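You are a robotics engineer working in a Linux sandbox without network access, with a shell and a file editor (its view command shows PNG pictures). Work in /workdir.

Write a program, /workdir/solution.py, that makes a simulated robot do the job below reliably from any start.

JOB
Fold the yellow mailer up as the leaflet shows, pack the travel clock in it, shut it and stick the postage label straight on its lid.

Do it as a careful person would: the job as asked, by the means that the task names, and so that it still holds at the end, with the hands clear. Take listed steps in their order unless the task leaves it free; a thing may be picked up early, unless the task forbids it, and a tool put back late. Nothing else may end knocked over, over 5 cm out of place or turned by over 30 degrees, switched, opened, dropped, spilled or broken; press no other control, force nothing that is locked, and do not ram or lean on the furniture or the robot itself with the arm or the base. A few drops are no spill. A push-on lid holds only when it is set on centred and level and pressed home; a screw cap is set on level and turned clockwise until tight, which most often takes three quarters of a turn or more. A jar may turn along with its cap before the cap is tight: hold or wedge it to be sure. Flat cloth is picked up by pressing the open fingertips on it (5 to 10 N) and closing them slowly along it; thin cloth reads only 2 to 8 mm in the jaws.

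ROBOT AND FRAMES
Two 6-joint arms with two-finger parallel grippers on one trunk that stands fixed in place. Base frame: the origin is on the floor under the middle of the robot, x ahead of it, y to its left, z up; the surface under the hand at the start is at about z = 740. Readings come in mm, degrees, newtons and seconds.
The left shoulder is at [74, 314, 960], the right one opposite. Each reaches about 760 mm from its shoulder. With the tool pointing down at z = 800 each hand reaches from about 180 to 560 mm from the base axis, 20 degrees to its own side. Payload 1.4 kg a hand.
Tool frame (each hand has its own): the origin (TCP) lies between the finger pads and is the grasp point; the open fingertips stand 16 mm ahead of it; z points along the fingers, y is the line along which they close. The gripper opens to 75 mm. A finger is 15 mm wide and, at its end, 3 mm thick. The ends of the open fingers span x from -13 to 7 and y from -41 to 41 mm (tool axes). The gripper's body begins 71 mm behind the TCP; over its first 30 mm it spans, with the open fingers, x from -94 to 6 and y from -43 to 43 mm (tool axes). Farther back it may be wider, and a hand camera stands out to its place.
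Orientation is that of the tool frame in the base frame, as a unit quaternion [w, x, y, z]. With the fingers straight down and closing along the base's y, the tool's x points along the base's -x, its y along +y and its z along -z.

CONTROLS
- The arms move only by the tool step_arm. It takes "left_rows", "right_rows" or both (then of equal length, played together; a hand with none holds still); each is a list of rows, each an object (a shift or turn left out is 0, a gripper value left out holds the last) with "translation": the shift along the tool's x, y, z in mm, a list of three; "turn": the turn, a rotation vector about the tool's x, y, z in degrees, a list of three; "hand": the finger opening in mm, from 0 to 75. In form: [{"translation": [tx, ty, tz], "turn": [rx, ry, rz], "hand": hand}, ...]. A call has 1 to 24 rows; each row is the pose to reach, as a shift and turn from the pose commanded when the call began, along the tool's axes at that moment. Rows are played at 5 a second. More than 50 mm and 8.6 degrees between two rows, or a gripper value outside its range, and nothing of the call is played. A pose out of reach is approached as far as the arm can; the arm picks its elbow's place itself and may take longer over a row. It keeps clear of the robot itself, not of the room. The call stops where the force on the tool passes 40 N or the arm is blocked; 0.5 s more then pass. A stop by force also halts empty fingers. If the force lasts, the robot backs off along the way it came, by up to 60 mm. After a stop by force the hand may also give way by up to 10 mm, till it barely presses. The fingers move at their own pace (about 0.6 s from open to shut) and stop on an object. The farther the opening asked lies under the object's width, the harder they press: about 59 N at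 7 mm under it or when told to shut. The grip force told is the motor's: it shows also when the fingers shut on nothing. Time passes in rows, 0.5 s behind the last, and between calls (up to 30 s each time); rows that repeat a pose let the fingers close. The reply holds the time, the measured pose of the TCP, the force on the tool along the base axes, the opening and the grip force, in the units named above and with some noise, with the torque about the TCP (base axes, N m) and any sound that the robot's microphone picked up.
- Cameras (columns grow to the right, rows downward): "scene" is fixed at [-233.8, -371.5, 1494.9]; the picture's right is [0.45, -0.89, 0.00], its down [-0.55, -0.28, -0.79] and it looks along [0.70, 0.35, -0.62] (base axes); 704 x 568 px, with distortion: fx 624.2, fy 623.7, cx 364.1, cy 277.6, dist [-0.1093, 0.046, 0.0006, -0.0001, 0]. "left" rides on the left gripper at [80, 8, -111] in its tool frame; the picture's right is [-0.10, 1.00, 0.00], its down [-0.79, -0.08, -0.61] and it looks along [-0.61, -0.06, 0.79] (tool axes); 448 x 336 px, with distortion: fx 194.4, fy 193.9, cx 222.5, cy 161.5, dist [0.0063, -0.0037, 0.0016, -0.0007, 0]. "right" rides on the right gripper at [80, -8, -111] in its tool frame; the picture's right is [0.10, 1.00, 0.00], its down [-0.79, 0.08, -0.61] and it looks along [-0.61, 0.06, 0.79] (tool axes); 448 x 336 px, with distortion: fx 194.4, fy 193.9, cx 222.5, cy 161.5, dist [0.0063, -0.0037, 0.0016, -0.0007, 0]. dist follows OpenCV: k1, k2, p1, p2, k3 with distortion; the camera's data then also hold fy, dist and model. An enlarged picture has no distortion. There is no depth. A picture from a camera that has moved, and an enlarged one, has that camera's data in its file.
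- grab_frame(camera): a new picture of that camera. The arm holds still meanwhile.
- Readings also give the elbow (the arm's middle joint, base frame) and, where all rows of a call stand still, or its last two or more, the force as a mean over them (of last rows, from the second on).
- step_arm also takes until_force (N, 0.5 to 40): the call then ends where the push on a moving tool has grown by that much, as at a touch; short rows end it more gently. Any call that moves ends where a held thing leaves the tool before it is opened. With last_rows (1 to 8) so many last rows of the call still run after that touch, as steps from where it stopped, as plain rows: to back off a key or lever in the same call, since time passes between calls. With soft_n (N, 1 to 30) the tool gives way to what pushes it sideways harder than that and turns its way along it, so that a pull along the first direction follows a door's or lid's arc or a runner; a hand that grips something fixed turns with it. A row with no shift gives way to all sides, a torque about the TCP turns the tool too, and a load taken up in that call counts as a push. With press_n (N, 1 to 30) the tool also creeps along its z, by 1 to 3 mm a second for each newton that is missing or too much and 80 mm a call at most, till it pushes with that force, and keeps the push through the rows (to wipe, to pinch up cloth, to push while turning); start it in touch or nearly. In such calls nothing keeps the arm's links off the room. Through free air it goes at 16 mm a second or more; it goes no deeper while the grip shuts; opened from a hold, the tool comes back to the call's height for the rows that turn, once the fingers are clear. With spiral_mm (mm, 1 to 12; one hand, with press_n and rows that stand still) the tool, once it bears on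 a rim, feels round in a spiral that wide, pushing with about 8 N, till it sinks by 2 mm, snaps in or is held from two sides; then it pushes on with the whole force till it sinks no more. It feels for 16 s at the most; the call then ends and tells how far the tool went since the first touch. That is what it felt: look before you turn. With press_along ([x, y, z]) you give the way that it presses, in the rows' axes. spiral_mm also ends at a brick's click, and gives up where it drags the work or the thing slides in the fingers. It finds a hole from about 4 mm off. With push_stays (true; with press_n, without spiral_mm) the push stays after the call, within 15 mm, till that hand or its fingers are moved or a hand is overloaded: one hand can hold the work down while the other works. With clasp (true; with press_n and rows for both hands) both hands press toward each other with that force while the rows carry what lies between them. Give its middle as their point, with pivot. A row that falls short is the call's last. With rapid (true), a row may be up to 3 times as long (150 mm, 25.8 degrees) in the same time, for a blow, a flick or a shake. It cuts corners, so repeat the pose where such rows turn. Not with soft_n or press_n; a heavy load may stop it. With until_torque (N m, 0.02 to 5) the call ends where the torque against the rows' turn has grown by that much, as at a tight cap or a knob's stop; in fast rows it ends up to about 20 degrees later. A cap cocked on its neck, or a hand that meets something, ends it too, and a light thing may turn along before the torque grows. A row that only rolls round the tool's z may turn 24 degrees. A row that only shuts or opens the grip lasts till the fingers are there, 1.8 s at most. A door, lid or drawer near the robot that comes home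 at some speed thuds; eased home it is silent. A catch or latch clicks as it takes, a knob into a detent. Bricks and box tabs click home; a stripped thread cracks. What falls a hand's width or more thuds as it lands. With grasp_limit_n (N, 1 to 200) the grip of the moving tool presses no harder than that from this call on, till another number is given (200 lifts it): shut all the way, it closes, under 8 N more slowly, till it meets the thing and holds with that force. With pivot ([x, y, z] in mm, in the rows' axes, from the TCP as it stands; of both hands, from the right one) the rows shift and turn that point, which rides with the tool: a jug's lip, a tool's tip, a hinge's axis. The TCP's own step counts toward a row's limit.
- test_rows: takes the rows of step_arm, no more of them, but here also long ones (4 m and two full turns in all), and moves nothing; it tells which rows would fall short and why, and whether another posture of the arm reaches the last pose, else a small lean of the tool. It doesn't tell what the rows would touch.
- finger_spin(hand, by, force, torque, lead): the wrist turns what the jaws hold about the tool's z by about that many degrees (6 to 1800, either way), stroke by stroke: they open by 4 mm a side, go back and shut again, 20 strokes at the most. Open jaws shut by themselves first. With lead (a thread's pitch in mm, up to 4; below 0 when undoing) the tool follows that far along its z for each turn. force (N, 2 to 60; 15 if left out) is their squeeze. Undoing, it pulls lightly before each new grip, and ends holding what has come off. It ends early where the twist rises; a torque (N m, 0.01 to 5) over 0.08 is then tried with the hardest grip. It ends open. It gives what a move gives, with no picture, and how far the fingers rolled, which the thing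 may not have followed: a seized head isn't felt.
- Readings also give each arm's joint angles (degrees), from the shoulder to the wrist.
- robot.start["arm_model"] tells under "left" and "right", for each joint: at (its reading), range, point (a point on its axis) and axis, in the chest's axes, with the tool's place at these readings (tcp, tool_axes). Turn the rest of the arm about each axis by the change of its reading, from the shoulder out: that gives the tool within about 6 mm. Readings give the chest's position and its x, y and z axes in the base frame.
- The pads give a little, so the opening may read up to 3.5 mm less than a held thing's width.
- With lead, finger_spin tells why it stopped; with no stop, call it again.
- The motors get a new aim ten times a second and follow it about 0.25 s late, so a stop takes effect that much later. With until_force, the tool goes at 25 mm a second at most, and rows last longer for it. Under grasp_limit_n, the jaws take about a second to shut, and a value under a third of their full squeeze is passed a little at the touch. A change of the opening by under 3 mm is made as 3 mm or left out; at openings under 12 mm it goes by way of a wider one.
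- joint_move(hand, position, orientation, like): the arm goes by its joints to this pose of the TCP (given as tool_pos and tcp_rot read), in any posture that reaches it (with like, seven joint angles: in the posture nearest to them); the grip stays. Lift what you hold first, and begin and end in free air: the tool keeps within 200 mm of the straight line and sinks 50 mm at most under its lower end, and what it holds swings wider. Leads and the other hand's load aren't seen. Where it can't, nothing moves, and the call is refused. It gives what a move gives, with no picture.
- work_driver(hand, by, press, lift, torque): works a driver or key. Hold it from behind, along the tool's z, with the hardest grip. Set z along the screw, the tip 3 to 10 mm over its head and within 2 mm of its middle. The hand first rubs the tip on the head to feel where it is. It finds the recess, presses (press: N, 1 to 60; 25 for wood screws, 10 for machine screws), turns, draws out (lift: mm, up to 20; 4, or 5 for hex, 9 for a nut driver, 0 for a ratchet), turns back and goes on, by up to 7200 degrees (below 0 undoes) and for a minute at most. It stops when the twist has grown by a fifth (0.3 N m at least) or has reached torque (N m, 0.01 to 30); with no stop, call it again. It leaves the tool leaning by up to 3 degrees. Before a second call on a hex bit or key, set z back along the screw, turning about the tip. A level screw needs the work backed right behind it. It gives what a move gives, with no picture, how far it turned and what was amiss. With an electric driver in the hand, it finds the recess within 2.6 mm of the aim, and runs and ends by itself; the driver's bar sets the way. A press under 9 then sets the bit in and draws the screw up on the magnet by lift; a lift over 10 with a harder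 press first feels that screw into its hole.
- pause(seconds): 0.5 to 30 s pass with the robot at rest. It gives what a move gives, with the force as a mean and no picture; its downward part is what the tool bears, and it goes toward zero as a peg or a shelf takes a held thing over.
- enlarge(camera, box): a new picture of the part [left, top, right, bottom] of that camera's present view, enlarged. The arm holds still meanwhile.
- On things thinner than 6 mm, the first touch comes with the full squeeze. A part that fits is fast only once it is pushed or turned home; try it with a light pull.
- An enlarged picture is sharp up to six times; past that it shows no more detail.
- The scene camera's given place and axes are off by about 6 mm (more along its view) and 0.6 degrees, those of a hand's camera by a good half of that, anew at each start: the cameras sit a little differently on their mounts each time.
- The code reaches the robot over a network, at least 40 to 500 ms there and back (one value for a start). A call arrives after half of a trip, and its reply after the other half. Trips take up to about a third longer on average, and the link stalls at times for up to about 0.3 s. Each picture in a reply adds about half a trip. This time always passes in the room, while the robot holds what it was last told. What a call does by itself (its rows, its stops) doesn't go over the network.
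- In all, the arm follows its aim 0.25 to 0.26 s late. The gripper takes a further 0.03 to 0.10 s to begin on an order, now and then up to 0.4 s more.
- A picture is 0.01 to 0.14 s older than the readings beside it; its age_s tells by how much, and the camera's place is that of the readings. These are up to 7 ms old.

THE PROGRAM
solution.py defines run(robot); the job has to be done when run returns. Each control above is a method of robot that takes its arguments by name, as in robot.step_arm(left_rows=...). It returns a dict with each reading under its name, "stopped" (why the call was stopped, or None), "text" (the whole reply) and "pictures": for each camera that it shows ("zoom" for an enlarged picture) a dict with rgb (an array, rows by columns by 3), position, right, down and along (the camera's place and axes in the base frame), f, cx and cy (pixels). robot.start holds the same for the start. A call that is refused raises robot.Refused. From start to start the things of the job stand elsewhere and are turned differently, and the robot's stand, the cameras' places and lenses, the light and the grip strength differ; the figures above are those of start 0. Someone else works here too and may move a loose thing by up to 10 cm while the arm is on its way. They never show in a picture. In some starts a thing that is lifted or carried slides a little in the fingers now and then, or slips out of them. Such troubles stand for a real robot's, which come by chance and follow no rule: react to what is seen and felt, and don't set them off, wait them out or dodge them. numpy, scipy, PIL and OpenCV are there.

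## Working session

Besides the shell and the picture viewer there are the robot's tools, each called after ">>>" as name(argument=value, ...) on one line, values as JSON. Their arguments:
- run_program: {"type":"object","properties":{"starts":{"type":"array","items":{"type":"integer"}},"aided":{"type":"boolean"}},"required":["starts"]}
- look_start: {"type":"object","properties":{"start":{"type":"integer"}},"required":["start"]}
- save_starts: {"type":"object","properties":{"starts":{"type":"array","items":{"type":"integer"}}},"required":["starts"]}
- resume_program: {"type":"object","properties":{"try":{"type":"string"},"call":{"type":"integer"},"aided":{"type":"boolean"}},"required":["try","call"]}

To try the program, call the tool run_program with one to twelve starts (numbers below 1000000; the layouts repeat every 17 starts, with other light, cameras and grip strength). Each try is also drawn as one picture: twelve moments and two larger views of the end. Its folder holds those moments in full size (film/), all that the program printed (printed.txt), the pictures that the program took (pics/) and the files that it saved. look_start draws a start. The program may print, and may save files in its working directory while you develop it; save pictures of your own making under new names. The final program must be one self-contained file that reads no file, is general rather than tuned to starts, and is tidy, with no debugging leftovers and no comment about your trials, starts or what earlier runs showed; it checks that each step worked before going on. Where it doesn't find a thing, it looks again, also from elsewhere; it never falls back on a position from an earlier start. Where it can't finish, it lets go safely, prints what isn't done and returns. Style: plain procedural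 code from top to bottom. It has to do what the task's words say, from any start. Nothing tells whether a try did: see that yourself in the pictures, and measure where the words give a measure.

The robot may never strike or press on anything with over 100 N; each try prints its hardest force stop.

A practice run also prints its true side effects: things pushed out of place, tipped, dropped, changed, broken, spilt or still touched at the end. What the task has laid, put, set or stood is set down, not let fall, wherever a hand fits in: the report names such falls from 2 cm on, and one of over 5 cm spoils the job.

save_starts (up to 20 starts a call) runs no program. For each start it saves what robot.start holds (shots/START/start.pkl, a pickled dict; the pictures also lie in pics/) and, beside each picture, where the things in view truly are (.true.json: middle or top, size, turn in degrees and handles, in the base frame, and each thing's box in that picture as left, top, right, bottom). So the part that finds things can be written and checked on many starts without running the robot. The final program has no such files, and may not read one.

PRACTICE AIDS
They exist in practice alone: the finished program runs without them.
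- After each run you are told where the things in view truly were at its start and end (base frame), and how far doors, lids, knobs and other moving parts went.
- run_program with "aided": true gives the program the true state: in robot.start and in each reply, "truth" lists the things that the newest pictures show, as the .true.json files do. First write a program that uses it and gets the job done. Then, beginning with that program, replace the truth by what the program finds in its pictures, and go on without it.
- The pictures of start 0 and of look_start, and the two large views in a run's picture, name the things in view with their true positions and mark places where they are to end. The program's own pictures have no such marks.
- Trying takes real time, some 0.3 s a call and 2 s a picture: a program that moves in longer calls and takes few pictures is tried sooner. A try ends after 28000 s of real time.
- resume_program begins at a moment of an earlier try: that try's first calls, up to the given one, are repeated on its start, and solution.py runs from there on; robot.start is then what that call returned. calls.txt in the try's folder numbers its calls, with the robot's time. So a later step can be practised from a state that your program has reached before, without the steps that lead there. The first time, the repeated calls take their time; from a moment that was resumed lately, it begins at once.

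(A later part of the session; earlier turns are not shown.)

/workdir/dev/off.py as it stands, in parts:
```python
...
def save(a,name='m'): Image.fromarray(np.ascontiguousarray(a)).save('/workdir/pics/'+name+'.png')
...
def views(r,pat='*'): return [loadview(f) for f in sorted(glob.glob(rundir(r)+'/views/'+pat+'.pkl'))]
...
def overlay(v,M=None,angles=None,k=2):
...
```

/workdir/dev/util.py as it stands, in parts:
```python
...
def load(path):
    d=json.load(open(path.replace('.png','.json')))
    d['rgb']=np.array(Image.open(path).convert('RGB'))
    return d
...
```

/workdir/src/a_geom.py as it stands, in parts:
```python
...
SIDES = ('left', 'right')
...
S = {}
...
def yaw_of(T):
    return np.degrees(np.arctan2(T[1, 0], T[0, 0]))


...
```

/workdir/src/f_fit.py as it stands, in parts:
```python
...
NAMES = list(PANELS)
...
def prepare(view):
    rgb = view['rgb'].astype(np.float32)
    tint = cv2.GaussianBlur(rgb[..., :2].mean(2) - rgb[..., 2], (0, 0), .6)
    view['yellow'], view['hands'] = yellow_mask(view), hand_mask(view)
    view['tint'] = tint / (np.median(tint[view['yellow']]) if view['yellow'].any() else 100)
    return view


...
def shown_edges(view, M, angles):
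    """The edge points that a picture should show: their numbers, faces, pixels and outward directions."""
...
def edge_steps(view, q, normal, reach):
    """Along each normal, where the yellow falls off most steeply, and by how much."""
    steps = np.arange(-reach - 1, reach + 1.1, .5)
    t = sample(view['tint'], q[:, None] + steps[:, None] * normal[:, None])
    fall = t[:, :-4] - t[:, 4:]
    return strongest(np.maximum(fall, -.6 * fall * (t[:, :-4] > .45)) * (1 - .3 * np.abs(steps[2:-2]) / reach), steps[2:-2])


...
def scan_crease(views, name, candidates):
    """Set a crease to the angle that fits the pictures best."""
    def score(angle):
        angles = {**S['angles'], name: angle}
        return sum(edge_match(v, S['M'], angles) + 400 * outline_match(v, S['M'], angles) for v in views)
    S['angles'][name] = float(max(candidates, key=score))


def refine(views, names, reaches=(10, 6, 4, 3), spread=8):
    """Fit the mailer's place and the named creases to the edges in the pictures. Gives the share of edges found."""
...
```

```bash
cd /workdir && cat src/d_blank.py src/e_cal.py
```

```text
# ---------------------------------------------------------------- the mailer

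# The mailer's frame: origin under the middle of its floor, x to the right, y toward the lid.
CARD = 3.0


def mirrored(half):
    return half + [(-x, y) for x, y in half[::-1]]


def make_panels():
    """name: (parent, point on the crease, axis that folds it up, outline), all on the flat blank."""
    panels = {
        'floor': (None, None, None, mirrored([(88.2, -51.5), (88.2, 51.5)])),
        'front': ('floor', (0, -51.5), -X, mirrored([(3, -89.2), (8, -92.2), (11.1, -99.6), (86.3, -99.6), (86.3, -51.5)])),
        'back': ('floor', (0, 51.5), X, mirrored([(86.3, 51.5), (86.3, 100.7)])),
        'lid': ('back', (0, 99.6), X, mirrored([(78.2, 99.6), (78.2, 200.5)])),
        'tuck': ('lid', (0, 199), X, mirrored([(72.8, 199), (72.8, 220.6), (71.2, 228.4), (66, 235.9), (59.9, 240), (50.8, 241.9)]))}
    sides = {
        'outer': ('floor', 88.2, [(88.2, -51.5), (95.3, -53), (137.8, -53), (137.8, 53), (95.3, 53), (88.2, 51.5)]),
        'top': ('outer', 136.2, [(136.2, -48.8), (143.1, -48.8), (143.1, 48.8), (136.2, 48.8)]),
        'inner': ('top', 143.1, [(143.1, -48.8), (150, -48.6), (190.4, -45.7), (190.4, -10.1), (193.3, -8), (193.3, 8),
                                 (190.4, 10.1), (190.4, 45.7), (150, 48.6), (143.1, 48.8)]),
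        'front ear': ('front', 84.9, [(84.9, -97.6), (108.2, -96.2), (133.1, -81.8), (133.1, -59), (129.3, -55.2), (84.9, -55.2)]),
        'back ear': ('back', 84.9, [(84.9, 55.2), (129.3, 55.2), (133.1, 59), (133.1, 81.8), (108.2, 96.2), (84.9, 97.6)]),
        'wing': ('lid', 76.6, [(76.6, 103), (83.8, 103.9), (89.4, 106.7), (97.5, 113.6), (104.1, 122), (110.3, 131.9),
                               (116.8, 145), (116.8, 179.4), (76.6, 194.2)])}
    for side in SIDES:
        s = SIGN[side]
        for name, (parent, x, outline) in sides.items():
            parent = parent if parent in panels else side + ' ' + parent
            panels[side + ' ' + name] = (parent, (s * x, 0), -s * Y, [(s * x, y) for x, y in outline][::s])
    return panels


PANELS = make_panels()


def panel_poses(angles):
    """For each panel, the pose that takes it from the flat blank to its place at these crease angles."""
    poses = {}
    for name, (parent, point, axis, _) in PANELS.items():
        poses[name] = poses[parent] @ about([*point, CARD / 2], axis, angles.get(name, 0)) if parent else np.eye(4)
    return poses


def on_blank(x, y):
    return any(cv2.pointPolygonTest(np.float32(p[3]), (float(x), float(y)), False) >= 0 for p in PANELS.values())


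def edge_points(outline, step):
    """Points along an outline, each with its outward normal."""
    outline = np.array(outline, float)
    points = []
    for a, b in zip(outline, np.roll(outline, -1, 0)):
        length = np.linalg.norm(b - a)
        count = int(length / step + .3) if length > 7 else 0
        points += [[*(a + (b - a) * (k + .5) / count), (b - a)[1] / length, (a - b)[0] / length] for k in range(count)]
    return points


def blank_rim():
    rim = np.array([e for p in PANELS.values() for e in edge_points(p[3], 5)
                    if not any(on_blank(e[0] + d * e[2], e[1] + d * e[3]) for d in (2, 5))])
    return np.c_[rim[:, :2], np.full(len(rim), CARD)], np.c_[rim[:, 2:], np.zeros(len(rim))]


RIM, RIM_OUT = blank_rim()


def yellow_mask(view):
    hsv = cv2.cvtColor(cv2.GaussianBlur(view['rgb'], (0, 0), .8), cv2.COLOR_RGB2HSV)
    return (hsv[..., 0] > 14) & (hsv[..., 0] < 34) & (hsv[..., 1] > 130) & (hsv[..., 2] > 60)


def search_blank(views):
    """Rough pose of the flat blank: the best overlap of its shape with the yellow in the pictures."""
    cell = 4
    x, y = np.meshgrid(np.arange(0, 900, cell), np.arange(-600, 700, cell))
    ground = np.dstack([x, y, np.full(x.shape, TABLE + CARD)])
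    votes = np.zeros(x.shape, np.float32)
    for view in views:
        vote = np.where(yellow_mask(view), 1., -1. * (view['rgb'].min(2) > 100)).astype(np.float32)
        q = project(view, ground).astype(np.float32)
        votes += cv2.remap(vote, q[..., 0], q[..., 1], cv2.INTER_LINEAR)
    best = (0, None)
    for yaw in range(0, 360, 3):
        shape = np.zeros((131, 131), np.float32)
        for panel in PANELS.values():
            cv2.fillPoly(shape, [np.int32(np.array(panel[3]) @ rot(Z, yaw)[:2, :2].T / cell + 65.5)], 1)
        _, score, _, (col, row) = cv2.minMaxLoc(cv2.filter2D(votes, -1, shape / shape.sum(), borderType=cv2.BORDER_CONSTANT))
        if score > best[0]:
            best = (score, flat(x[row, col], y[row, col], yaw))
    return best[1] if best[0] > .4 else None


def strongest(profile, steps):
    """Place and height of each profile's peak."""
    k, i = np.clip(profile.argmax(1), 1, profile.shape[1] - 2), np.arange(len(profile))
    bend = np.minimum(profile[i, k - 1] - 2 * profile[i, k] + profile[i, k + 1], -1e-6)
    return steps[k] + (steps[1] - steps[0]) * np.clip(.5 * (profile[i, k - 1] - profile[i, k + 1]) / bend, -1, 1), profile[i, k]


def fit_blank(view, M, reaches=(25, 15, 8, 4, 3)):
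    """Fit the flat blank's rim in one picture. Gives its pose in the camera's frame and that pose's weights."""
    rgb = view['rgb'].astype(np.float32)
    tint = cv2.GaussianBlur(rgb[..., :2].mean(2) - rgb[..., 2], (0, 0), .6)
    mask = yellow_mask(view)
    if mask.sum() < 1000:
        return None
    level, light, size = np.median(tint[mask]), rgb.max(2), np.array(tint.shape[::-1])
    C = inv(view['pose']) @ M
    for reach in reaches:
        q = pixels(view, apply(C, RIM))
        along = pixels(view, apply(C, RIM + np.cross(Z, RIM_OUT))) - q
        normal = along[:, ::-1] * [-1, 1] / (np.linalg.norm(along, axis=1)[:, None] + 1e-9)
        steps = np.arange(-reach - 3, reach + 3.1, .5)
        line = q[:, None] + steps[:, None] * normal[:, None]
        t, b = sample(tint, line), sample(light, line)
        shift, height = strongest((t[:, 4:-8] - t[:, 8:-4]) * (b[:, 12:] > .6 * b[:, :-12]), steps[6:-6])
        edge = q + shift[:, None] * normal
        ok = (height > .25 * level) & (apply(C, RIM)[:, 2] > 20) & (edge > 3).all(1) & (edge < size - 4).all(1)
        if ok.sum() < 25:
            return None

        def misses(d):
            return np.r_[((pixels(view, apply(C @ twist(d), RIM[ok])) - edge[ok]) * normal[ok]).sum(1), .02 * d]
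        fit = least_squares(misses, np.zeros(6), loss='cauchy', f_scale=max(.4, reach / 6))
        C = C @ twist(fit.x)
    if (np.abs(fit.fun[:-6]) < .5).sum() < max(25, .65 * ok.sum()):
        return None
    return C, np.linalg.inv(fit.jac.T @ fit.jac) * .5 ** 2


# ---------------------------------------------------------------- calibration

def finger_corners(gap):
    """The corners of the two fingertips that stand out in the hand camera's picture."""
    return np.array([[5.8, -gap / 2 - 1.3, 16], [5.8, gap / 2 + 1.3, 16]])


def sight_fingertips(side):
    """Rays from the hand's camera to its two fingertips, or None against a dark background."""
    corners = apply(inv(S['mount'][side]), finger_corners(opening(side)))
    col, row = pixels(S['robot'].start['pictures'][side], corners).mean(0)
    view = look(side, [col - 76, row - 57, col + 76, row + 57])
    zoom = view['f'] / S['robot'].start['pictures'][side]['f']
    found = []
    for q in pixels(view, corners):
        left, top = np.maximum(q - zoom * np.array([20, 18]), 0).astype(int)
        patch = view['rgb'][top:top + int(42 * zoom), left:left + int(40 * zoom)].max(2)
        patch = cv2.resize(cv2.GaussianBlur(patch, (0, 0), .7), None, fx=3, fy=3, interpolation=cv2.INTER_CUBIC)
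        dark, bright = np.percentile(patch, [5, 70])
        labels = cv2.connectedComponents(np.uint8(patch < (dark + bright) / 2))[1]
        if bright - dark < 40 or not labels[-1].any():
            return None
        rows, cols = np.nonzero(labels == np.bincount(labels[-1][labels[-1] > 0]).argmax())
        if rows.min() == 0:
            return None
        found.append([left + (cols[rows < rows.min() + 3 * zoom].mean() + .5) / 3 - .5, top + rows.min() / 3 - .5])
    seen = rays(view, found)[:, :2]
    expected = corners[:, :2] / corners[:, 2:]
    gap = np.abs(np.diff(seen - expected, axis=0)[0])
    return (seen, opening(side)) if gap[0] < .06 and gap[1] < .015 else None


def fit_calibration(sights, tips):
    """Fit both arms' errors, their cameras' mounts and the blank's place to all sightings."""
    count, M0 = len(CAL_SPREAD), S['M']

    def arm_misses(side, x, M):
        cal = x * CAL_SPREAD
        mount = twist(cal[12:18]) @ S['mount'][side]
        misses = [x]
        for q, torque, fine, C, weight in sights[side]:
            misses.append(weight @ untwist(inv(true_chain(side, q, cal, torque)[0] @ fine @ mount @ C) @ M))
        for seen, gap in tips[side]:
            c = apply(inv(mount), finger_corners(gap))
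            misses.append((c[:, :2] / c[:, 2:] - seen).ravel() / .0012)
        return np.concatenate(misses)

    def misses(x):
        M = M0 @ flat(*x[-3:], z=0)
        return np.r_[arm_misses('left', x[:count], M), arm_misses('right', x[count:-3], M), x[-3:] / 30]
    first = np.r_[S['cal']['left'] / CAL_SPREAD, S['cal']['right'] / CAL_SPREAD, 0, 0, 0]
    fit = least_squares(misses, first, loss='soft_l1', f_scale=2.5, max_nfev=15)
    S['M'] = M0 @ flat(*fit.x[-3:], z=0)
    for side, x in zip(SIDES, (fit.x[:count], fit.x[count:-3])):
        before = tool(side)
        S['cal'][side] = x * CAL_SPREAD
        S['aim'][side] = tool(side) @ inv(before) @ S['aim'][side]
    note('cal', round(fit.cost), len(fit.fun), S['M'][:3, 3], yaw_of(S['M']), S['cal'])


def lookout(side, heading=40):
    return tip_at([290, -SIGN[side] * 210 + 30, 945], hand_axes(side, heading, -5))


def find_blank():
    for heading in (40, 10, 70):
        move(lookout('left', heading), lookout('right', heading), hands=(75, 75))
        for side in SIDES:
            learn_lag(side)
        views = [look(side) for side in SIDES]
        rough = search_blank(views)
        for view in views:
            fit = fit_blank(view, rough) if rough is not None else None
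            if fit:
                T = view['pose'] @ fit[0]
                S['M'] = flat(T[0, 3], T[1, 3], yaw_of(T))
                note('found', S['M'][:2, 3], round(yaw_of(T), 1))
                return
    raise Failed('the flat mailer was not found')


def calibrate():
    """Look at the flat blank from several postures with each hand."""
    sights, tips = {side: [] for side in SIDES}, {side: [] for side in SIDES}
    centre = apply(S['M'], [0, 30, 0])
    centre[0] = np.clip(centre[0], 320, 430)
    postures = [(0, 40, 110, 20, 0, 0), (30, 60, 50, 90, 0, 0), (40, 30, 70, 90, 25, 50), (0, 60, 50, 90, 45, -70),
                (-50, 50, 60, 20, 35, 20), (-30, -30, 60, 45, 15, -60), (30, -20, 80, 90, 20, 0), (-20, 100, 70, 60, -10, 0)]
    for side in SIDES:
        for ahead, aside, up, heading, lean, roll in postures:
            go(side, tip_at(centre + [ahead, -SIGN[side] * aside, up], hand_axes(side, heading, lean, 0, roll)), hold=1)
            learn_lag(side)
            fit = fit_blank(look(side), S['M'])
            if fit:
                q = joints(side)
                slack = np.diag([.4, .4, .3, .08, .08, .08]) ** 2
                sights[side].append((q, weight_torque(side, q), inv(chain(side, q)[0]) @ read_pose(side), fit[0],
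                                     np.linalg.cholesky(np.linalg.inv(fit[1] + slack)).T))
            if len(tips[side]) < 2:
                tips[side] += filter(None, [sight_fingertips(side)])
        note(side, len(sights[side]), tips[side], S['lag'][side])
        if len(sights[side]) < 4 or not tips[side]:
            raise Failed('the %s hand could not be calibrated' % side)
        go(side, lookout(side))
    fit_calibration(sights, tips)
```

```bash
cd /workdir && cat dev/devtools.py dev/x.py dev/off.py mk dry nt show; ls runs | tail -12
```

```text
import pickle, os, sys, time
np.set_printoptions(suppress=True, precision=2, linewidth=200)
DEV = {'calls': 0, 'truth': {}, 'out': None}
SHORT = {'front wall': 'F', 'back wall': 'B', 'lid': 'L', 'tuck flap': 'T'}
for _s in ('left', 'right'):
    for _n, _k in (('outer wall', 'o'), ('wall top', 't'), ('inner wall', 'i'), ('front ear', 'fe'), ('back ear', 'be'), ('lid wing', 'w')):
        SHORT[_s + ' ' + _n] = _s[0] + _k


def note(*a):
    if DEV['out'] is None:
        DEV['out'] = open('notes.txt', 'a')
    print(*a, file=DEV['out'], flush=True)


class Spy:
    def __init__(self, robot):
        self.robot = robot; self.start = robot.start; self.Refused = robot.Refused
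        self.take(robot.start)

    def take(self, r):
        DEV['truth'] = {t['name']: t for t in r.get('truth', [])}
        DEV.setdefault('things', {}).update({n: t for n, t in DEV['truth'].items() if n in ('travel clock', 'label feeder', 'postage label')})

    def __getattr__(self, name):
        def call(**kw):
            r = getattr(self.robot, name)(**kw)
            DEV['calls'] += 1
            self.take(r)
            return r
        return call


def truth_text():
    T = DEV['truth']
    if 'yellow mailer' not in T:
        return ''
    m = T['yellow mailer']
    head = 'M %g %g %g y%g t%g ' % (*m['centre'], m['yaw'], m['tilt'])
    head, DEV['head'] = head if head != DEV.get('head') else '', head
    last, out = DEV.setdefault('last', {}), []
    for n, k in SHORT.items():
        if 'yellow mailer ' + n in T and abs(T['yellow mailer ' + n]['now'] - last.get(k, 0)) > 1.5:
            last[k] = T['yellow mailer ' + n]['now']; out.append('%s=%d' % (k, round(last[k])))
    return head + '| ' + ' '.join(out)


def truth_M():
    m = DEV['truth']['yellow mailer']
    return flat(m['centre'][0], m['centre'][1], m['yaw'])


def heard():
    r = S['reply']
    known = ('time', 'left_', 'right_', 'chest', 'left joints allow', 'right joints allow')
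    extra = [l for l in r['text'].split('\n') if not l.startswith(known)]
    if 'M' in S:
        Mi = inv(S['M'])
        o = '#%d t%.0f ' % (DEV['calls'], r['time'])
        for side in SIDES:
            P = DEV.get('point', {}).get(side, TIP)
            p = apply(Mi @ tool(side), P)
            moved = np.linalg.norm(p - DEV.get(side, 0)) > 2 or np.abs(S['cmd'][side] - DEV.get(side + 'c', 0)).max() > .01 or abs(opening(side) - DEV.get(side + 'o', 0)) > .5
            if moved:
                DEV[side] = p; DEV[side + 'c'] = S['cmd'][side]; DEV[side + 'o'] = opening(side)
                o += '%s(%.0f %.0f %.0f) e(%.0f %.0f %.0f) f(%.0f %.0f %.0f) o%.1f ' % (side[0].upper(), *p, *(p - apply(Mi @ S['aim'][side], P)), *felt(side), opening(side))
        note(o.replace('-0 ','0 ').replace('-0)','0)'), truth_text(), warnings(), *extra)
    if DEV.get('strict') and (r['stopped'] and 'held thing' not in r['stopped'] or 'out of reach' in r['text']):
        raise SystemExit('stopped')


def keep(view):
    d = {k: v for k, v in view.items()}
    d['rgb'] = cv2.imencode('.png', view['rgb'])[1]
    d['truth'] = DEV['truth']; d['M'] = S.get('M'); d['angles'] = dict(S.get('angles', {}))
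    os.makedirs('views', exist_ok=True)
    pickle.dump(d, open('views/%04d_%s.pkl' % (DEV['calls'], view['name']), 'wb'))


def shot(centre=(0, 0, 30), size=170, hands=()):
    v = dict(S['scene0']); v['pose'] = camera_pose(v)
    c = apply(S['M'], centre); q = project(v, c); w = size * v['f'] / np.linalg.norm(c - v['pose'][:3, 3])
    look('scene', [max(0, q[0] - w), max(0, q[1] - .8 * w), min(704, q[0] + w), min(568, q[1] + .8 * w)])
    for h in hands:
        look(h)


def checkpoint(name):
    pickle.dump(({k: v for k, v in S.items() if k != 'robot'}, DEV['calls'], S['robot'].start), open('cp_%s.pkl' % name, 'wb'))
    note('CHECKPOINT', name, 'call', DEV['calls'])


def dev_begin(robot, restore=None):
    spy = Spy(robot)
    if restore:
        state, DEV['calls'], spy.start = pickle.load(open('/workdir/runs/%s/cp_%s.pkl' % restore, 'rb'))
        S.update(state); S['robot'] = spy
    else:
        begin(spy)
        S['scene0'] = robot.start['pictures']['scene']


def zoom(side, p, size=40):
    v = dict(S['robot'].start['pictures'][side])
    v['pose'] = camera_pose(v) if side == 'scene' else tool(side) @ twist(S['cal'][side][12:18]) @ S['mount'][side]
    c = apply(S['M'], p); q = project(v, c); w = max(size * v['f'] / np.linalg.norm(c - v['pose'][:3, 3]), 20)
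    H, W = v['rgb'].shape[:2]
    w = min(w, W / 2 - 1)
    q = np.clip(q, [w, .75 * w], [W - w, H - .75 * w])
    return look(side, [q[0] - w, q[1] - .75 * w, q[0] + w, q[1] + .75 * w])


TRUE = {'front': 'front wall', 'back': 'back wall', 'lid': 'lid', 'tuck': 'tuck flap'}
for _s in ('left', 'right'):
    for _n, _k in (('outer wall', 'outer'), ('wall top', 'top'), ('inner wall', 'inner'), ('front ear',) * 2, ('back ear',) * 2, ('lid wing', 'wing')):
        TRUE[_s + ' ' + _k] = _s + ' ' + _n


def fitted(share, shown, d, names):
    T = DEV['truth']
    note('  fit %.2f/%d d(%.1f %.1f %.1f)' % (share, shown, *d), ' '.join('%s=%.0f/%s' % (SHORT[TRUE[n]], S['angles'][n], '%.0f' % T['yellow mailer ' + TRUE[n]]['now'] if 'yellow mailer ' + TRUE[n] in T else '') for n in names))


def felt(side):
    q = joints(side)
    T, p, a = chain(side, q)
    goal = T @ inv(read_pose(side)) @ S['cmd'][side]
    c = q.copy()
    for _ in range(5):
        U, p2, a2 = chain(side, c)
        c += np.linalg.lstsq(np.c_[np.radians(np.cross(a2, U[:3, 3] - p2)), a2].T, np.r_[goal[:3, 3] - U[:3, 3], rotvec(goal[:3, :3] @ U[:3, :3].T)], rcond=1e-3)[0]
    behind = c - q - S['lag'][side][1] * weight_torque(side, q) - S['lag'][side][2] - S['lag'][side][0] * S['way'][side]
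    give = np.degrees(np.cross(a, apply(T, TIP) - p) / 1000 / STIFFNESS[:, None])
    return S['M'][:3, :3].T @ np.linalg.lstsq(give, behind, rcond=None)[0]


def cloud(gap):
    key = ('cloud', round(gap))
    if key not in DEV:
        out = []
        for part in hand_parts(gap):
            c = part.reshape(2, 2, 2, 3)
            n = [2 + int(np.linalg.norm(np.diff(c, axis=k), axis=3).max() / 9) for k in range(3)]
            w = [np.c_[1 - np.linspace(0, 1, k), np.linspace(0, 1, k)] for k in n]
            g = np.einsum('ia,jb,kc,abcd->ijkd', *w, c)
            m = np.ones(n, bool); m[1:-1, 1:-1, 1:-1] = False
            out.append(g[m])
        DEV[key] = np.concatenate(out)
    return DEV[key]


def warn(key, value):
    w = DEV.setdefault('warn', {})
    w[key] = min(w.get(key, 1e9), value)


def warnings():
    return ' '.join('!%s=%.0f' % kv for kv in DEV.pop('warn', {}).items())


def planned(goals):
    from scipy.spatial import cKDTree
    P = {}
    for side in SIDES:
        T, gap = goals[side][:2] if side in goals else (S['aim'][side], None)
        gap = S['hand'][side] if gap is None else gap
        c = cloud(gap)
        U, p, a = true_chain(side, S['q'][side], S['cal'][side], weight_torque(side, S['q'][side]))
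        ball = np.array([unit(v) for v in np.random.RandomState(0).randn(40, 3)]) * 45
        P[side] = np.concatenate([apply(T, c)] + [ball + x for x in (p[4] - 15 * a[4], p[3], (p[3] + p[4]) / 2, (2 * p[3] + p[2]) / 3)])
        if side in goals:
            short = np.linalg.norm(untwist(inv(U) @ T))
            if short > 2:
                warn(side[0] + 'short', -short)
            low = P[side][:len(c)][c[:, 2] < -30, 2].min() - TABLE
            if low < 10:
                warn(side[0] + 'table', low)
            x = np.r_[P[side][P[side][:, 2] < 850, 0], 999].min()
            if x < 165:
                warn(side[0] + 'slab', x)
            if 'DRY' in globals():
                from scipy.spatial import ConvexHull
                if ('hull', round(gap)) not in DEV:
                    DEV['hull', round(gap)] = [ConvexHull(part).equations for part in hand_parts(gap)]
                for name, U in panel_poses(S['angles']).items():
                    if ('grid', name) not in DEV:
                        r, k = np.nonzero(PANEL_MAP[::3, ::3] == NAMES.index(name))
                        DEV['grid', name] = np.c_[k * 3 - 250, r * 3 - 250, np.full(len(r), 1.5)]
                    g = apply(inv(T) @ S['M'] @ U, DEV['grid', name])
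                    depth = min((g @ e[:, :3].T + e[:, 3]).max(1).min() for e in DEV['hull', round(gap)])
                    if depth < 1.5:
                        warn(side[0] + ':' + (SHORT[TRUE[name]] if name in TRUE else name), depth)
            for name, t in DEV.get('things', {}).items():
                d = np.linalg.norm(np.maximum(np.abs(apply(inv(flat(*t['centre'][:2], t['yaw'], t['centre'][2])), P[side])) - np.array(t['size']) / 2, 0), axis=1).min()
                if d < 10:
                    warn(side[0] + name.split()[1], d)
    d = cKDTree(P['left']).query(P['right'], distance_upper_bound=30)[0].min()
    if d < 14:
        warn('hands', d)


def okay(side, T, gap=0, floor=8):
    c = hand_parts(gap).reshape(-1, 3)
    return apply(T, c[c[:, 2] < -30])[:, 2].min() > TABLE + floor and wrist_points(side, T, gap) is not None


def span(values, test):
    good = [v for v in values if test(v)]
    return '%d..%d' % (good[0], good[-1]) if good else '-'




def dry(**a):
    if 'DRY' in globals():
        S['angles'].update({n: a[SHORT[TRUE[n]]] for n in TRUE if SHORT[TRUE[n]] in a})
def ear(side,w):
    fold_ear(side,w); dry(**{side[0]+w[0]+'e':77})
    go(side,watch(side,(95,0,25),60),75)
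    survey({side+' '+w+' ear':(0,100)},[side])
    if S['angles'][side+' '+w+' ear']<55: raise SystemExit
def both(r={}):
    move(watch('left'),watch('right'),hands=(75,75))
    survey(r)
def run(robot):
    dev_begin(robot,('039_start8','front'))
    DEV['strict']=1
    let_up('left',70,30)
    both({'front':(0,96)})
    checkpoint('front')
    go('left',watch('left',(95,0,25),60))
    hold_down('right',45,-12,30,32,20,80,10)
    twist_wing('left',-25,5); dry(lw=5)
    go('left',watch('left',(95,30,60),45),75); survey({'left wing':(-20,60)},['left'])
    ear('left','front'); ear('left','back')
    let_up('right')
    go('right',watch('right',(95,0,25),60))
    hold_down('left',45,-12,30,32,20,80,10)
    ear('right','front'); ear('right','back')
    checkpoint('ears')
    raise_side_wall('right'); dry(ro=45)
    go('right',watch('right',(120,0,35),30),75)
    survey({'right outer':(0,90)},['right'])
    right_walls('right')
    checkpoint('side')
    DEV['point']={'right':pad('right',0),'left':[7.5,0,3]}
    roll_side_wall('right')
    checkpoint('roll')
    let_up('left',55)
    draw_walls('left')
    checkpoint('drawn')
    lock_side_wall('right')
    checkpoint('pinch')
    let_up('left',40)
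    grip('right',40)
    rise('right',60)
    look('right')
import glob,pickle,types,os,sys,time
for _f in sorted(glob.glob('/workdir/src/[a-y]_*.py')): exec(compile(open(_f).read(),_f,'exec'))
from PIL import Image
np.set_printoptions(suppress=True,precision=2,linewidth=200)
note=print
def keep(v): pass
def heard(): pass
def save(a,name='m'): Image.fromarray(np.ascontiguousarray(a)).save('/workdir/pics/'+name+'.png')
def start(s):
    st=pickle.load(open('/workdir/shots/%d/start.pkl'%(s%17),'rb')); begin(types.SimpleNamespace(start=st)); return st
def loadview(f):
    v=pickle.load(open(f,'rb')); v['rgb']=cv2.imdecode(v['rgb'],1); v['n']=int(os.path.basename(f)[:4]); return v
def rundir(r):
    if r in ('-',None): return sorted(glob.glob('/workdir/runs/*'))[-1]
    a=str(r).split('_'); return sorted(glob.glob('/workdir/runs/%03d_*%s'%(int(a[0]),'start'+a[1] if len(a)>1 else '')) or glob.glob('/workdir/runs/%03d_*start%s_*'%(int(a[0]),a[1])))[0]
def views(r,pat='*'): return [loadview(f) for f in sorted(glob.glob(rundir(r)+'/views/'+pat+'.pkl'))]
def montage(ims,cols=3,w=448,h=350):
    ims=[cv2.resize(i,(w,h),interpolation=cv2.INTER_AREA if i.shape[1]>w else cv2.INTER_CUBIC) for i in ims]
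    while len(ims)%cols: ims.append(ims[0]*0)
    return np.vstack([np.hstack(ims[i:i+cols]) for i in range(0,len(ims),cols)])
def fitted(share,shown,d,names): print('fit %.2f/%d'%(share,shown),d,{n:round(S['angles'][n]) for n in names})
def overlay(v,M=None,angles=None,k=2):
    M=S['M'] if M is None else M; angles=S['angles'] if angles is None else angles
    if 'tint' not in v: prepare(v)
    im=cv2.resize(v['rgb'],None,fx=k,fy=k,interpolation=cv2.INTER_CUBIC)
    c,f,q,n=shown_edges(v,M,angles)
    for p in q: cv2.circle(im,tuple(np.int32((p+.5)*k)),1,(255,0,0),-1)
    cs=cv2.findContours(v['hands'],cv2.RETR_LIST,cv2.CHAIN_APPROX_SIMPLE)[0]
    cv2.polylines(im,[c*k for c in cs],True,(0,200,0),1)
    return im if v['name']=='scene' else im[::-1,::-1].copy()
#!/bin/bash
cd /workdir; cat src/[a-y]_*.py dev/devtools.py dev/${1:-x}.py > solution.py; python3 -c "import solution"; date
#!/usr/bin/env python3
"""./dry [x]: play dev/x.py's motions without a robot and print reach and clearance warnings."""
import sys,os,glob,traceback
os.chdir('/tmp')
for f in sorted(glob.glob('/workdir/src/[a-y]_*.py'))+['/workdir/dev/devtools.py','/workdir/dev/%s.py'%(sys.argv[1:] or ['x'])[0]]: exec(compile(open(f).read(),f,'exec'))
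note=print; DRY=1
def play(paths,**o):
    n=max(map(len,paths.values())); DEV['rows']=DEV.get('rows',0)+n+4
    for i in range(n):
        g={s:p[min(i,len(p)-1)] for s,p in paths.items()}
        for s in g:
            command(s,g[s][0],g[s][2])
            if g[s][1] is not None: S['hand'][s]=g[s][1]
        planned(g)
    for s in paths: S['aim'][s],_,S['push'][s]=paths[s][-1]
    w=warnings()
    if w: print(' '.join('%s:%d'%(f.name,f.lineno) for f in traceback.extract_stack() if f.name not in ('play','move','go','<module>')),w)
    return True
felt=lambda s:np.zeros(3)
tool=lambda s:S['aim'][s]
opening=lambda s:S['hand'][s]
for n in ('look','prepare','zoom','shot','checkpoint','wait','learn_lag','scan_crease','survey'): globals()[n]=lambda *a,**k:None
refine=lambda *a,**k:1
import types
run(types.SimpleNamespace(start={},Refused=ValueError))
print('seconds',DEV.get('rows',0)/5)
#!/bin/bash
cd /workdir; d=$(ls -d runs/* | tail -1); [ -n "$1" ] && d=$(ls -d runs/$(printf %03d $1)_start${2:-*} | head -1); echo $d; date; cat $d/notes.txt | cut -c1-200; tail -5 $d/printed.txt
#!/usr/bin/env python3
import sys; sys.path.insert(0,'/workdir/dev')
from off import *
a=sys.argv[1:]+[None]*5
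V=views(a[0],'*'+(a[1] or '').replace('all',''))
if a[2]: 
    lo,hi=map(int,a[2].split('-')); V=[v for v in V if lo<=v['n']<=hi]
cols=int(a[3] or 3); w=int(a[4] or 448)
ims=[]
for v in V:
    im=cv2.resize(v['rgb'],(w,w*3//4),interpolation=cv2.INTER_AREA if v['rgb'].shape[1]>w else cv2.INTER_CUBIC)
    if v['name']!='scene': im=im[::-1,::-1].copy()
    cv2.putText(im,'%d %s'%(v['n'],v['name']),(3,14),0,.5,(255,0,0),1); ims.append(im)
save(montage(ims,cols,w,w*3//4))
033_start8
034_start8
035_start8
036_start8
037_start8
038_start8
039_start8
040_start8
041_start8
042_start8
043_start8
044_start8
```

```bash
cd /workdir && ls runs/044_start8/views runs/040_start8/views runs/043_start8/views runs/039_start8/views; cat runs/044_start8/notes.txt | cut -c1-180 | head -30
cat > /tmp/o1.py <<'E'
import sys; sys.path.insert(0,'/workdir/dev')
from off import *
st,_,_=pickle.load(open('/workdir/runs/039_start8/cp_front.pkl','rb')); S.update(st)
V=views(44)[:2]
print(S['angles'], S['M'][:3,3], yaw_of(S['M']))
T=V[0]['truth']; print({k[14:]:round(t['now']) for k,t in T.items() if 'now' in t}, T['yellow mailer']['centre'],T['yellow mailer']['yaw'])
S['angles'].update(front=80)
save(np.hstack([overlay(v) for v in V]))
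E
python3 /tmp/o1.py
```

```text
runs/039_start8/views:
0105_left.pkl
0106_right.pkl
0118_left.pkl
0119_right.pkl
0129_left.pkl
0130_right.pkl
0141_left.pkl
0142_right.pkl
0152_left.pkl
0153_right.pkl

runs/040_start8/views:
0122_right.pkl
0126_right.pkl
0129_right.pkl
0133_right.pkl
0136_left.pkl
0137_right.pkl
0143_left.pkl
0147_left.pkl
0150_left.pkl
0154_left.pkl
0164_left.pkl

runs/043_start8/views:
0160_left.pkl
0161_right.pkl
0179_right.pkl
0180_scene.pkl
0184_right.pkl
0185_left.pkl
0187_right.pkl
0188_left.pkl
0189_scene.pkl

runs/044_start8/views:
0122_left.pkl
0123_right.pkl
0134_left.pkl
0139_left.pkl
#120 t197 L(-37 -15 79) e(0 4 1) f(0 0 0) o14.2 R(155 -28 114) e(0 1 1) f(0 0 -1) o40.0  M 358 56 741 y-91 t0 | F=80 B=79 L=7 lw=45 
#121 t198 L(-110 -38 131) e(0 2 0) f(0 0 0) o74.8 R(110 -41 132) e(0 -1 1) f(0 0 -1) o75.1  |  
  fit 0.44/666 d(-0.2 13.6 0.6) F=89/ B=96/ L=-11/ lw=43/45 rw=1/2
CHECKPOINT front call 123
#124 t200 L(-144 -27 131) e(0 1 0) f(0 0 0) o74.8 R(110 -56 132) e(0 -1 1) f(0 0 -1) o75.1  |  
#125 t202 R(41 -12 16) e(0 0 1) f(-1 0 -1) o30.2  |  
#126 t204 R(45 -15 3) e(4 -4 -4) f(0 0 -19) o30.2  |  
#127 t205 L(-87 43 103) e(1 3 1) f(0 0 0) o36.0  |  
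#128 t206 L(-85 43 104) e(3 3 2) f(-1 0 1) o2.0  | lw=43 
#129 t212 L(-86 56 104) e(4 -1 3) f(-1 1 -1) o2.0  | lw=-23 
#130 t214 L(-88 51 104) e(4 1 3) f(0 1 -1) o2.0  | lw=4 
#131 t215 L(-90 49 104) e(2 0 2) f(0 0 -1) o30.2  |  
#132 t216 L(-140 47 117) e(0 2 1) f(0 0 0) o30.2  |  
#133 t218 L(-137 -10 165) e(-2 0 -1) f(0 0 0) o74.5  |  
  fit 0.39/140 d(0.0 -0.0 -0.0) F=89/80 B=98/79 L=-13/7 lw=5/4 rw=1/1
#135 t220 L(-129 -43 25) e(-9 5 3) f(2 0 -1) o31.6  | F=75 lfe=-3 
#136 t226 L(-57 -10 27) e(5 -5 0) f(0 0 0) o31.9  | F=80 lfe=0 
#137 t228 L(-113 -12 88) e(1 2 0) f(-1 -1 2) o31.9  |  
#138 t230 L(-144 -26 132) e(0 2 1) f(0 0 0) o75.1  |  
  fit 0.52/147 d(0.1 0.0 0.0) F=89/80 B=98/79 L=-15/7 lfe=0/0 lw=4/4 rw=-2/1
{'left wing': np.float64(46.519874911837476), 'back': np.float64(79.77666792791224), 'front': np.float64(78.40568264591484), 'lid': np.float64(7.976778444019119), 'right wing': np.float64(2.2954228065477262)} [351.78  47.97 740.  ] -92.20082594039813
{'left lid wing': 45, 'right lid wing': 2, 'right front ear': -1, 'left front ear': -1, 'left outer wall': 0, 'right outer wall': 0, 'left wall top': 0, 'right wall top': 0, 'left back ear': -1, 'right back ear': -1, 'left inner wall': 0, 'right inner wall': 0} [358.0, 56.0, 741.0] -91.0
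```

View /workdir/pics/m.png

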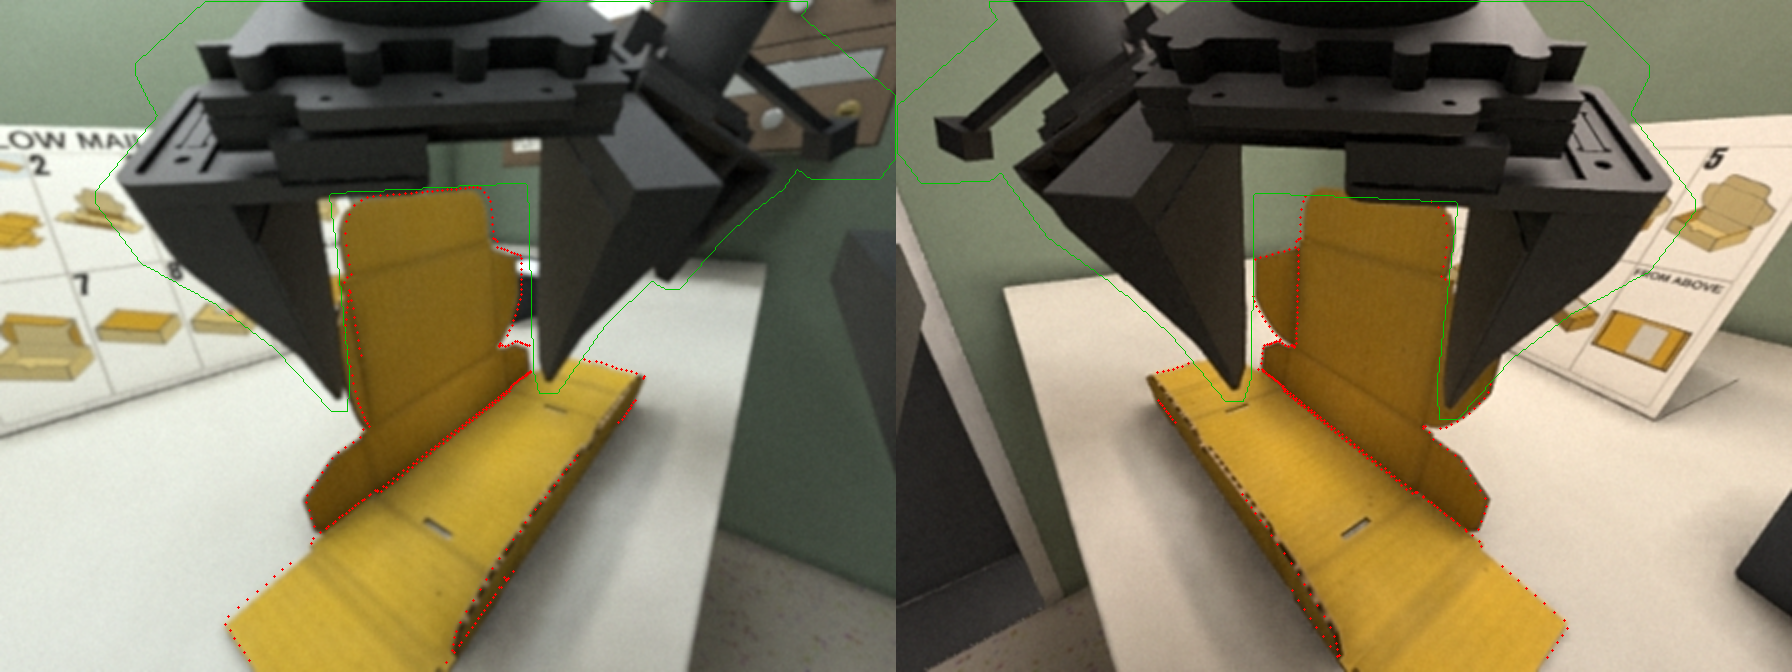

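```bash
cd /workdir && cat > /tmp/o1.py <<'E'
import sys; sys.path.insert(0,'/workdir/dev')
from off import *
st,_,_=pickle.load(open('/workdir/runs/039_start8/cp_front.pkl','rb')); S.update(st)
S['push']={s:np.zeros(3) for s in SIDES}
V=[prepare(v) for v in views(44)[:2]]
print([v['load'] for v in V])
scan_crease(V,'front',np.arange(0,97,4)); print(S['angles'])
for r in (10,6,4,3):
    refine(V,[n for n in NAMES if n in S['angles']],(r,))
def ov(v,k=2):
    im=cv2.resize(np.uint8(np.clip(v['tint']*170,0,255)),None,fx=k,fy=k,interpolation=cv2.INTER_CUBIC)[...,None].repeat(3,2)
    c,f,q,n=shown_edges(v,S['M'],S['angles']); s,h=edge_steps(v,q,n,10)
    for p,d,a,b in zip(q,n,s,h):
        cv2.circle(im,tuple(np.int32((p+.5)*k)),1,(255,0,0),-1)
        if b>.12: cv2.line(im,tuple(np.int32((p+.5)*k)),tuple(np.int32((p+a*d+.5)*k)),(0,255,0),1)
    return im[::-1,::-1].copy()
save(np.hstack([ov(v) for v in V]))
E
python3 /tmp/o1.py
```

```text
[np.float64(0.0), np.float64(0.0)]
{'left wing': np.float64(46.519874911837476), 'back': np.float64(79.77666792791224), 'front': 92.0, 'lid': np.float64(7.976778444019119), 'right wing': np.float64(2.2954228065477262)}
fit 0.37/844 [ 0.14 11.3   0.38] {'front': 69, 'back': 94, 'lid': -8, 'left wing': 43, 'right wing': 2}
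fit 0.47/403 [-0.26 -2.08  0.09] {'front': 69, 'back': 92, 'lid': -7, 'left wing': 42, 'right wing': 0}
fit 0.46/435 [-0.09 -0.1  -0.03] {'front': 69, 'back': 91, 'lid': -7, 'left wing': 42, 'right wing': -1}
fit 0.47/435 [-0.02  0.06 -0.01] {'front': 69, 'back': 92, 'lid': -7, 'left wing': 42, 'right wing': -2}
```

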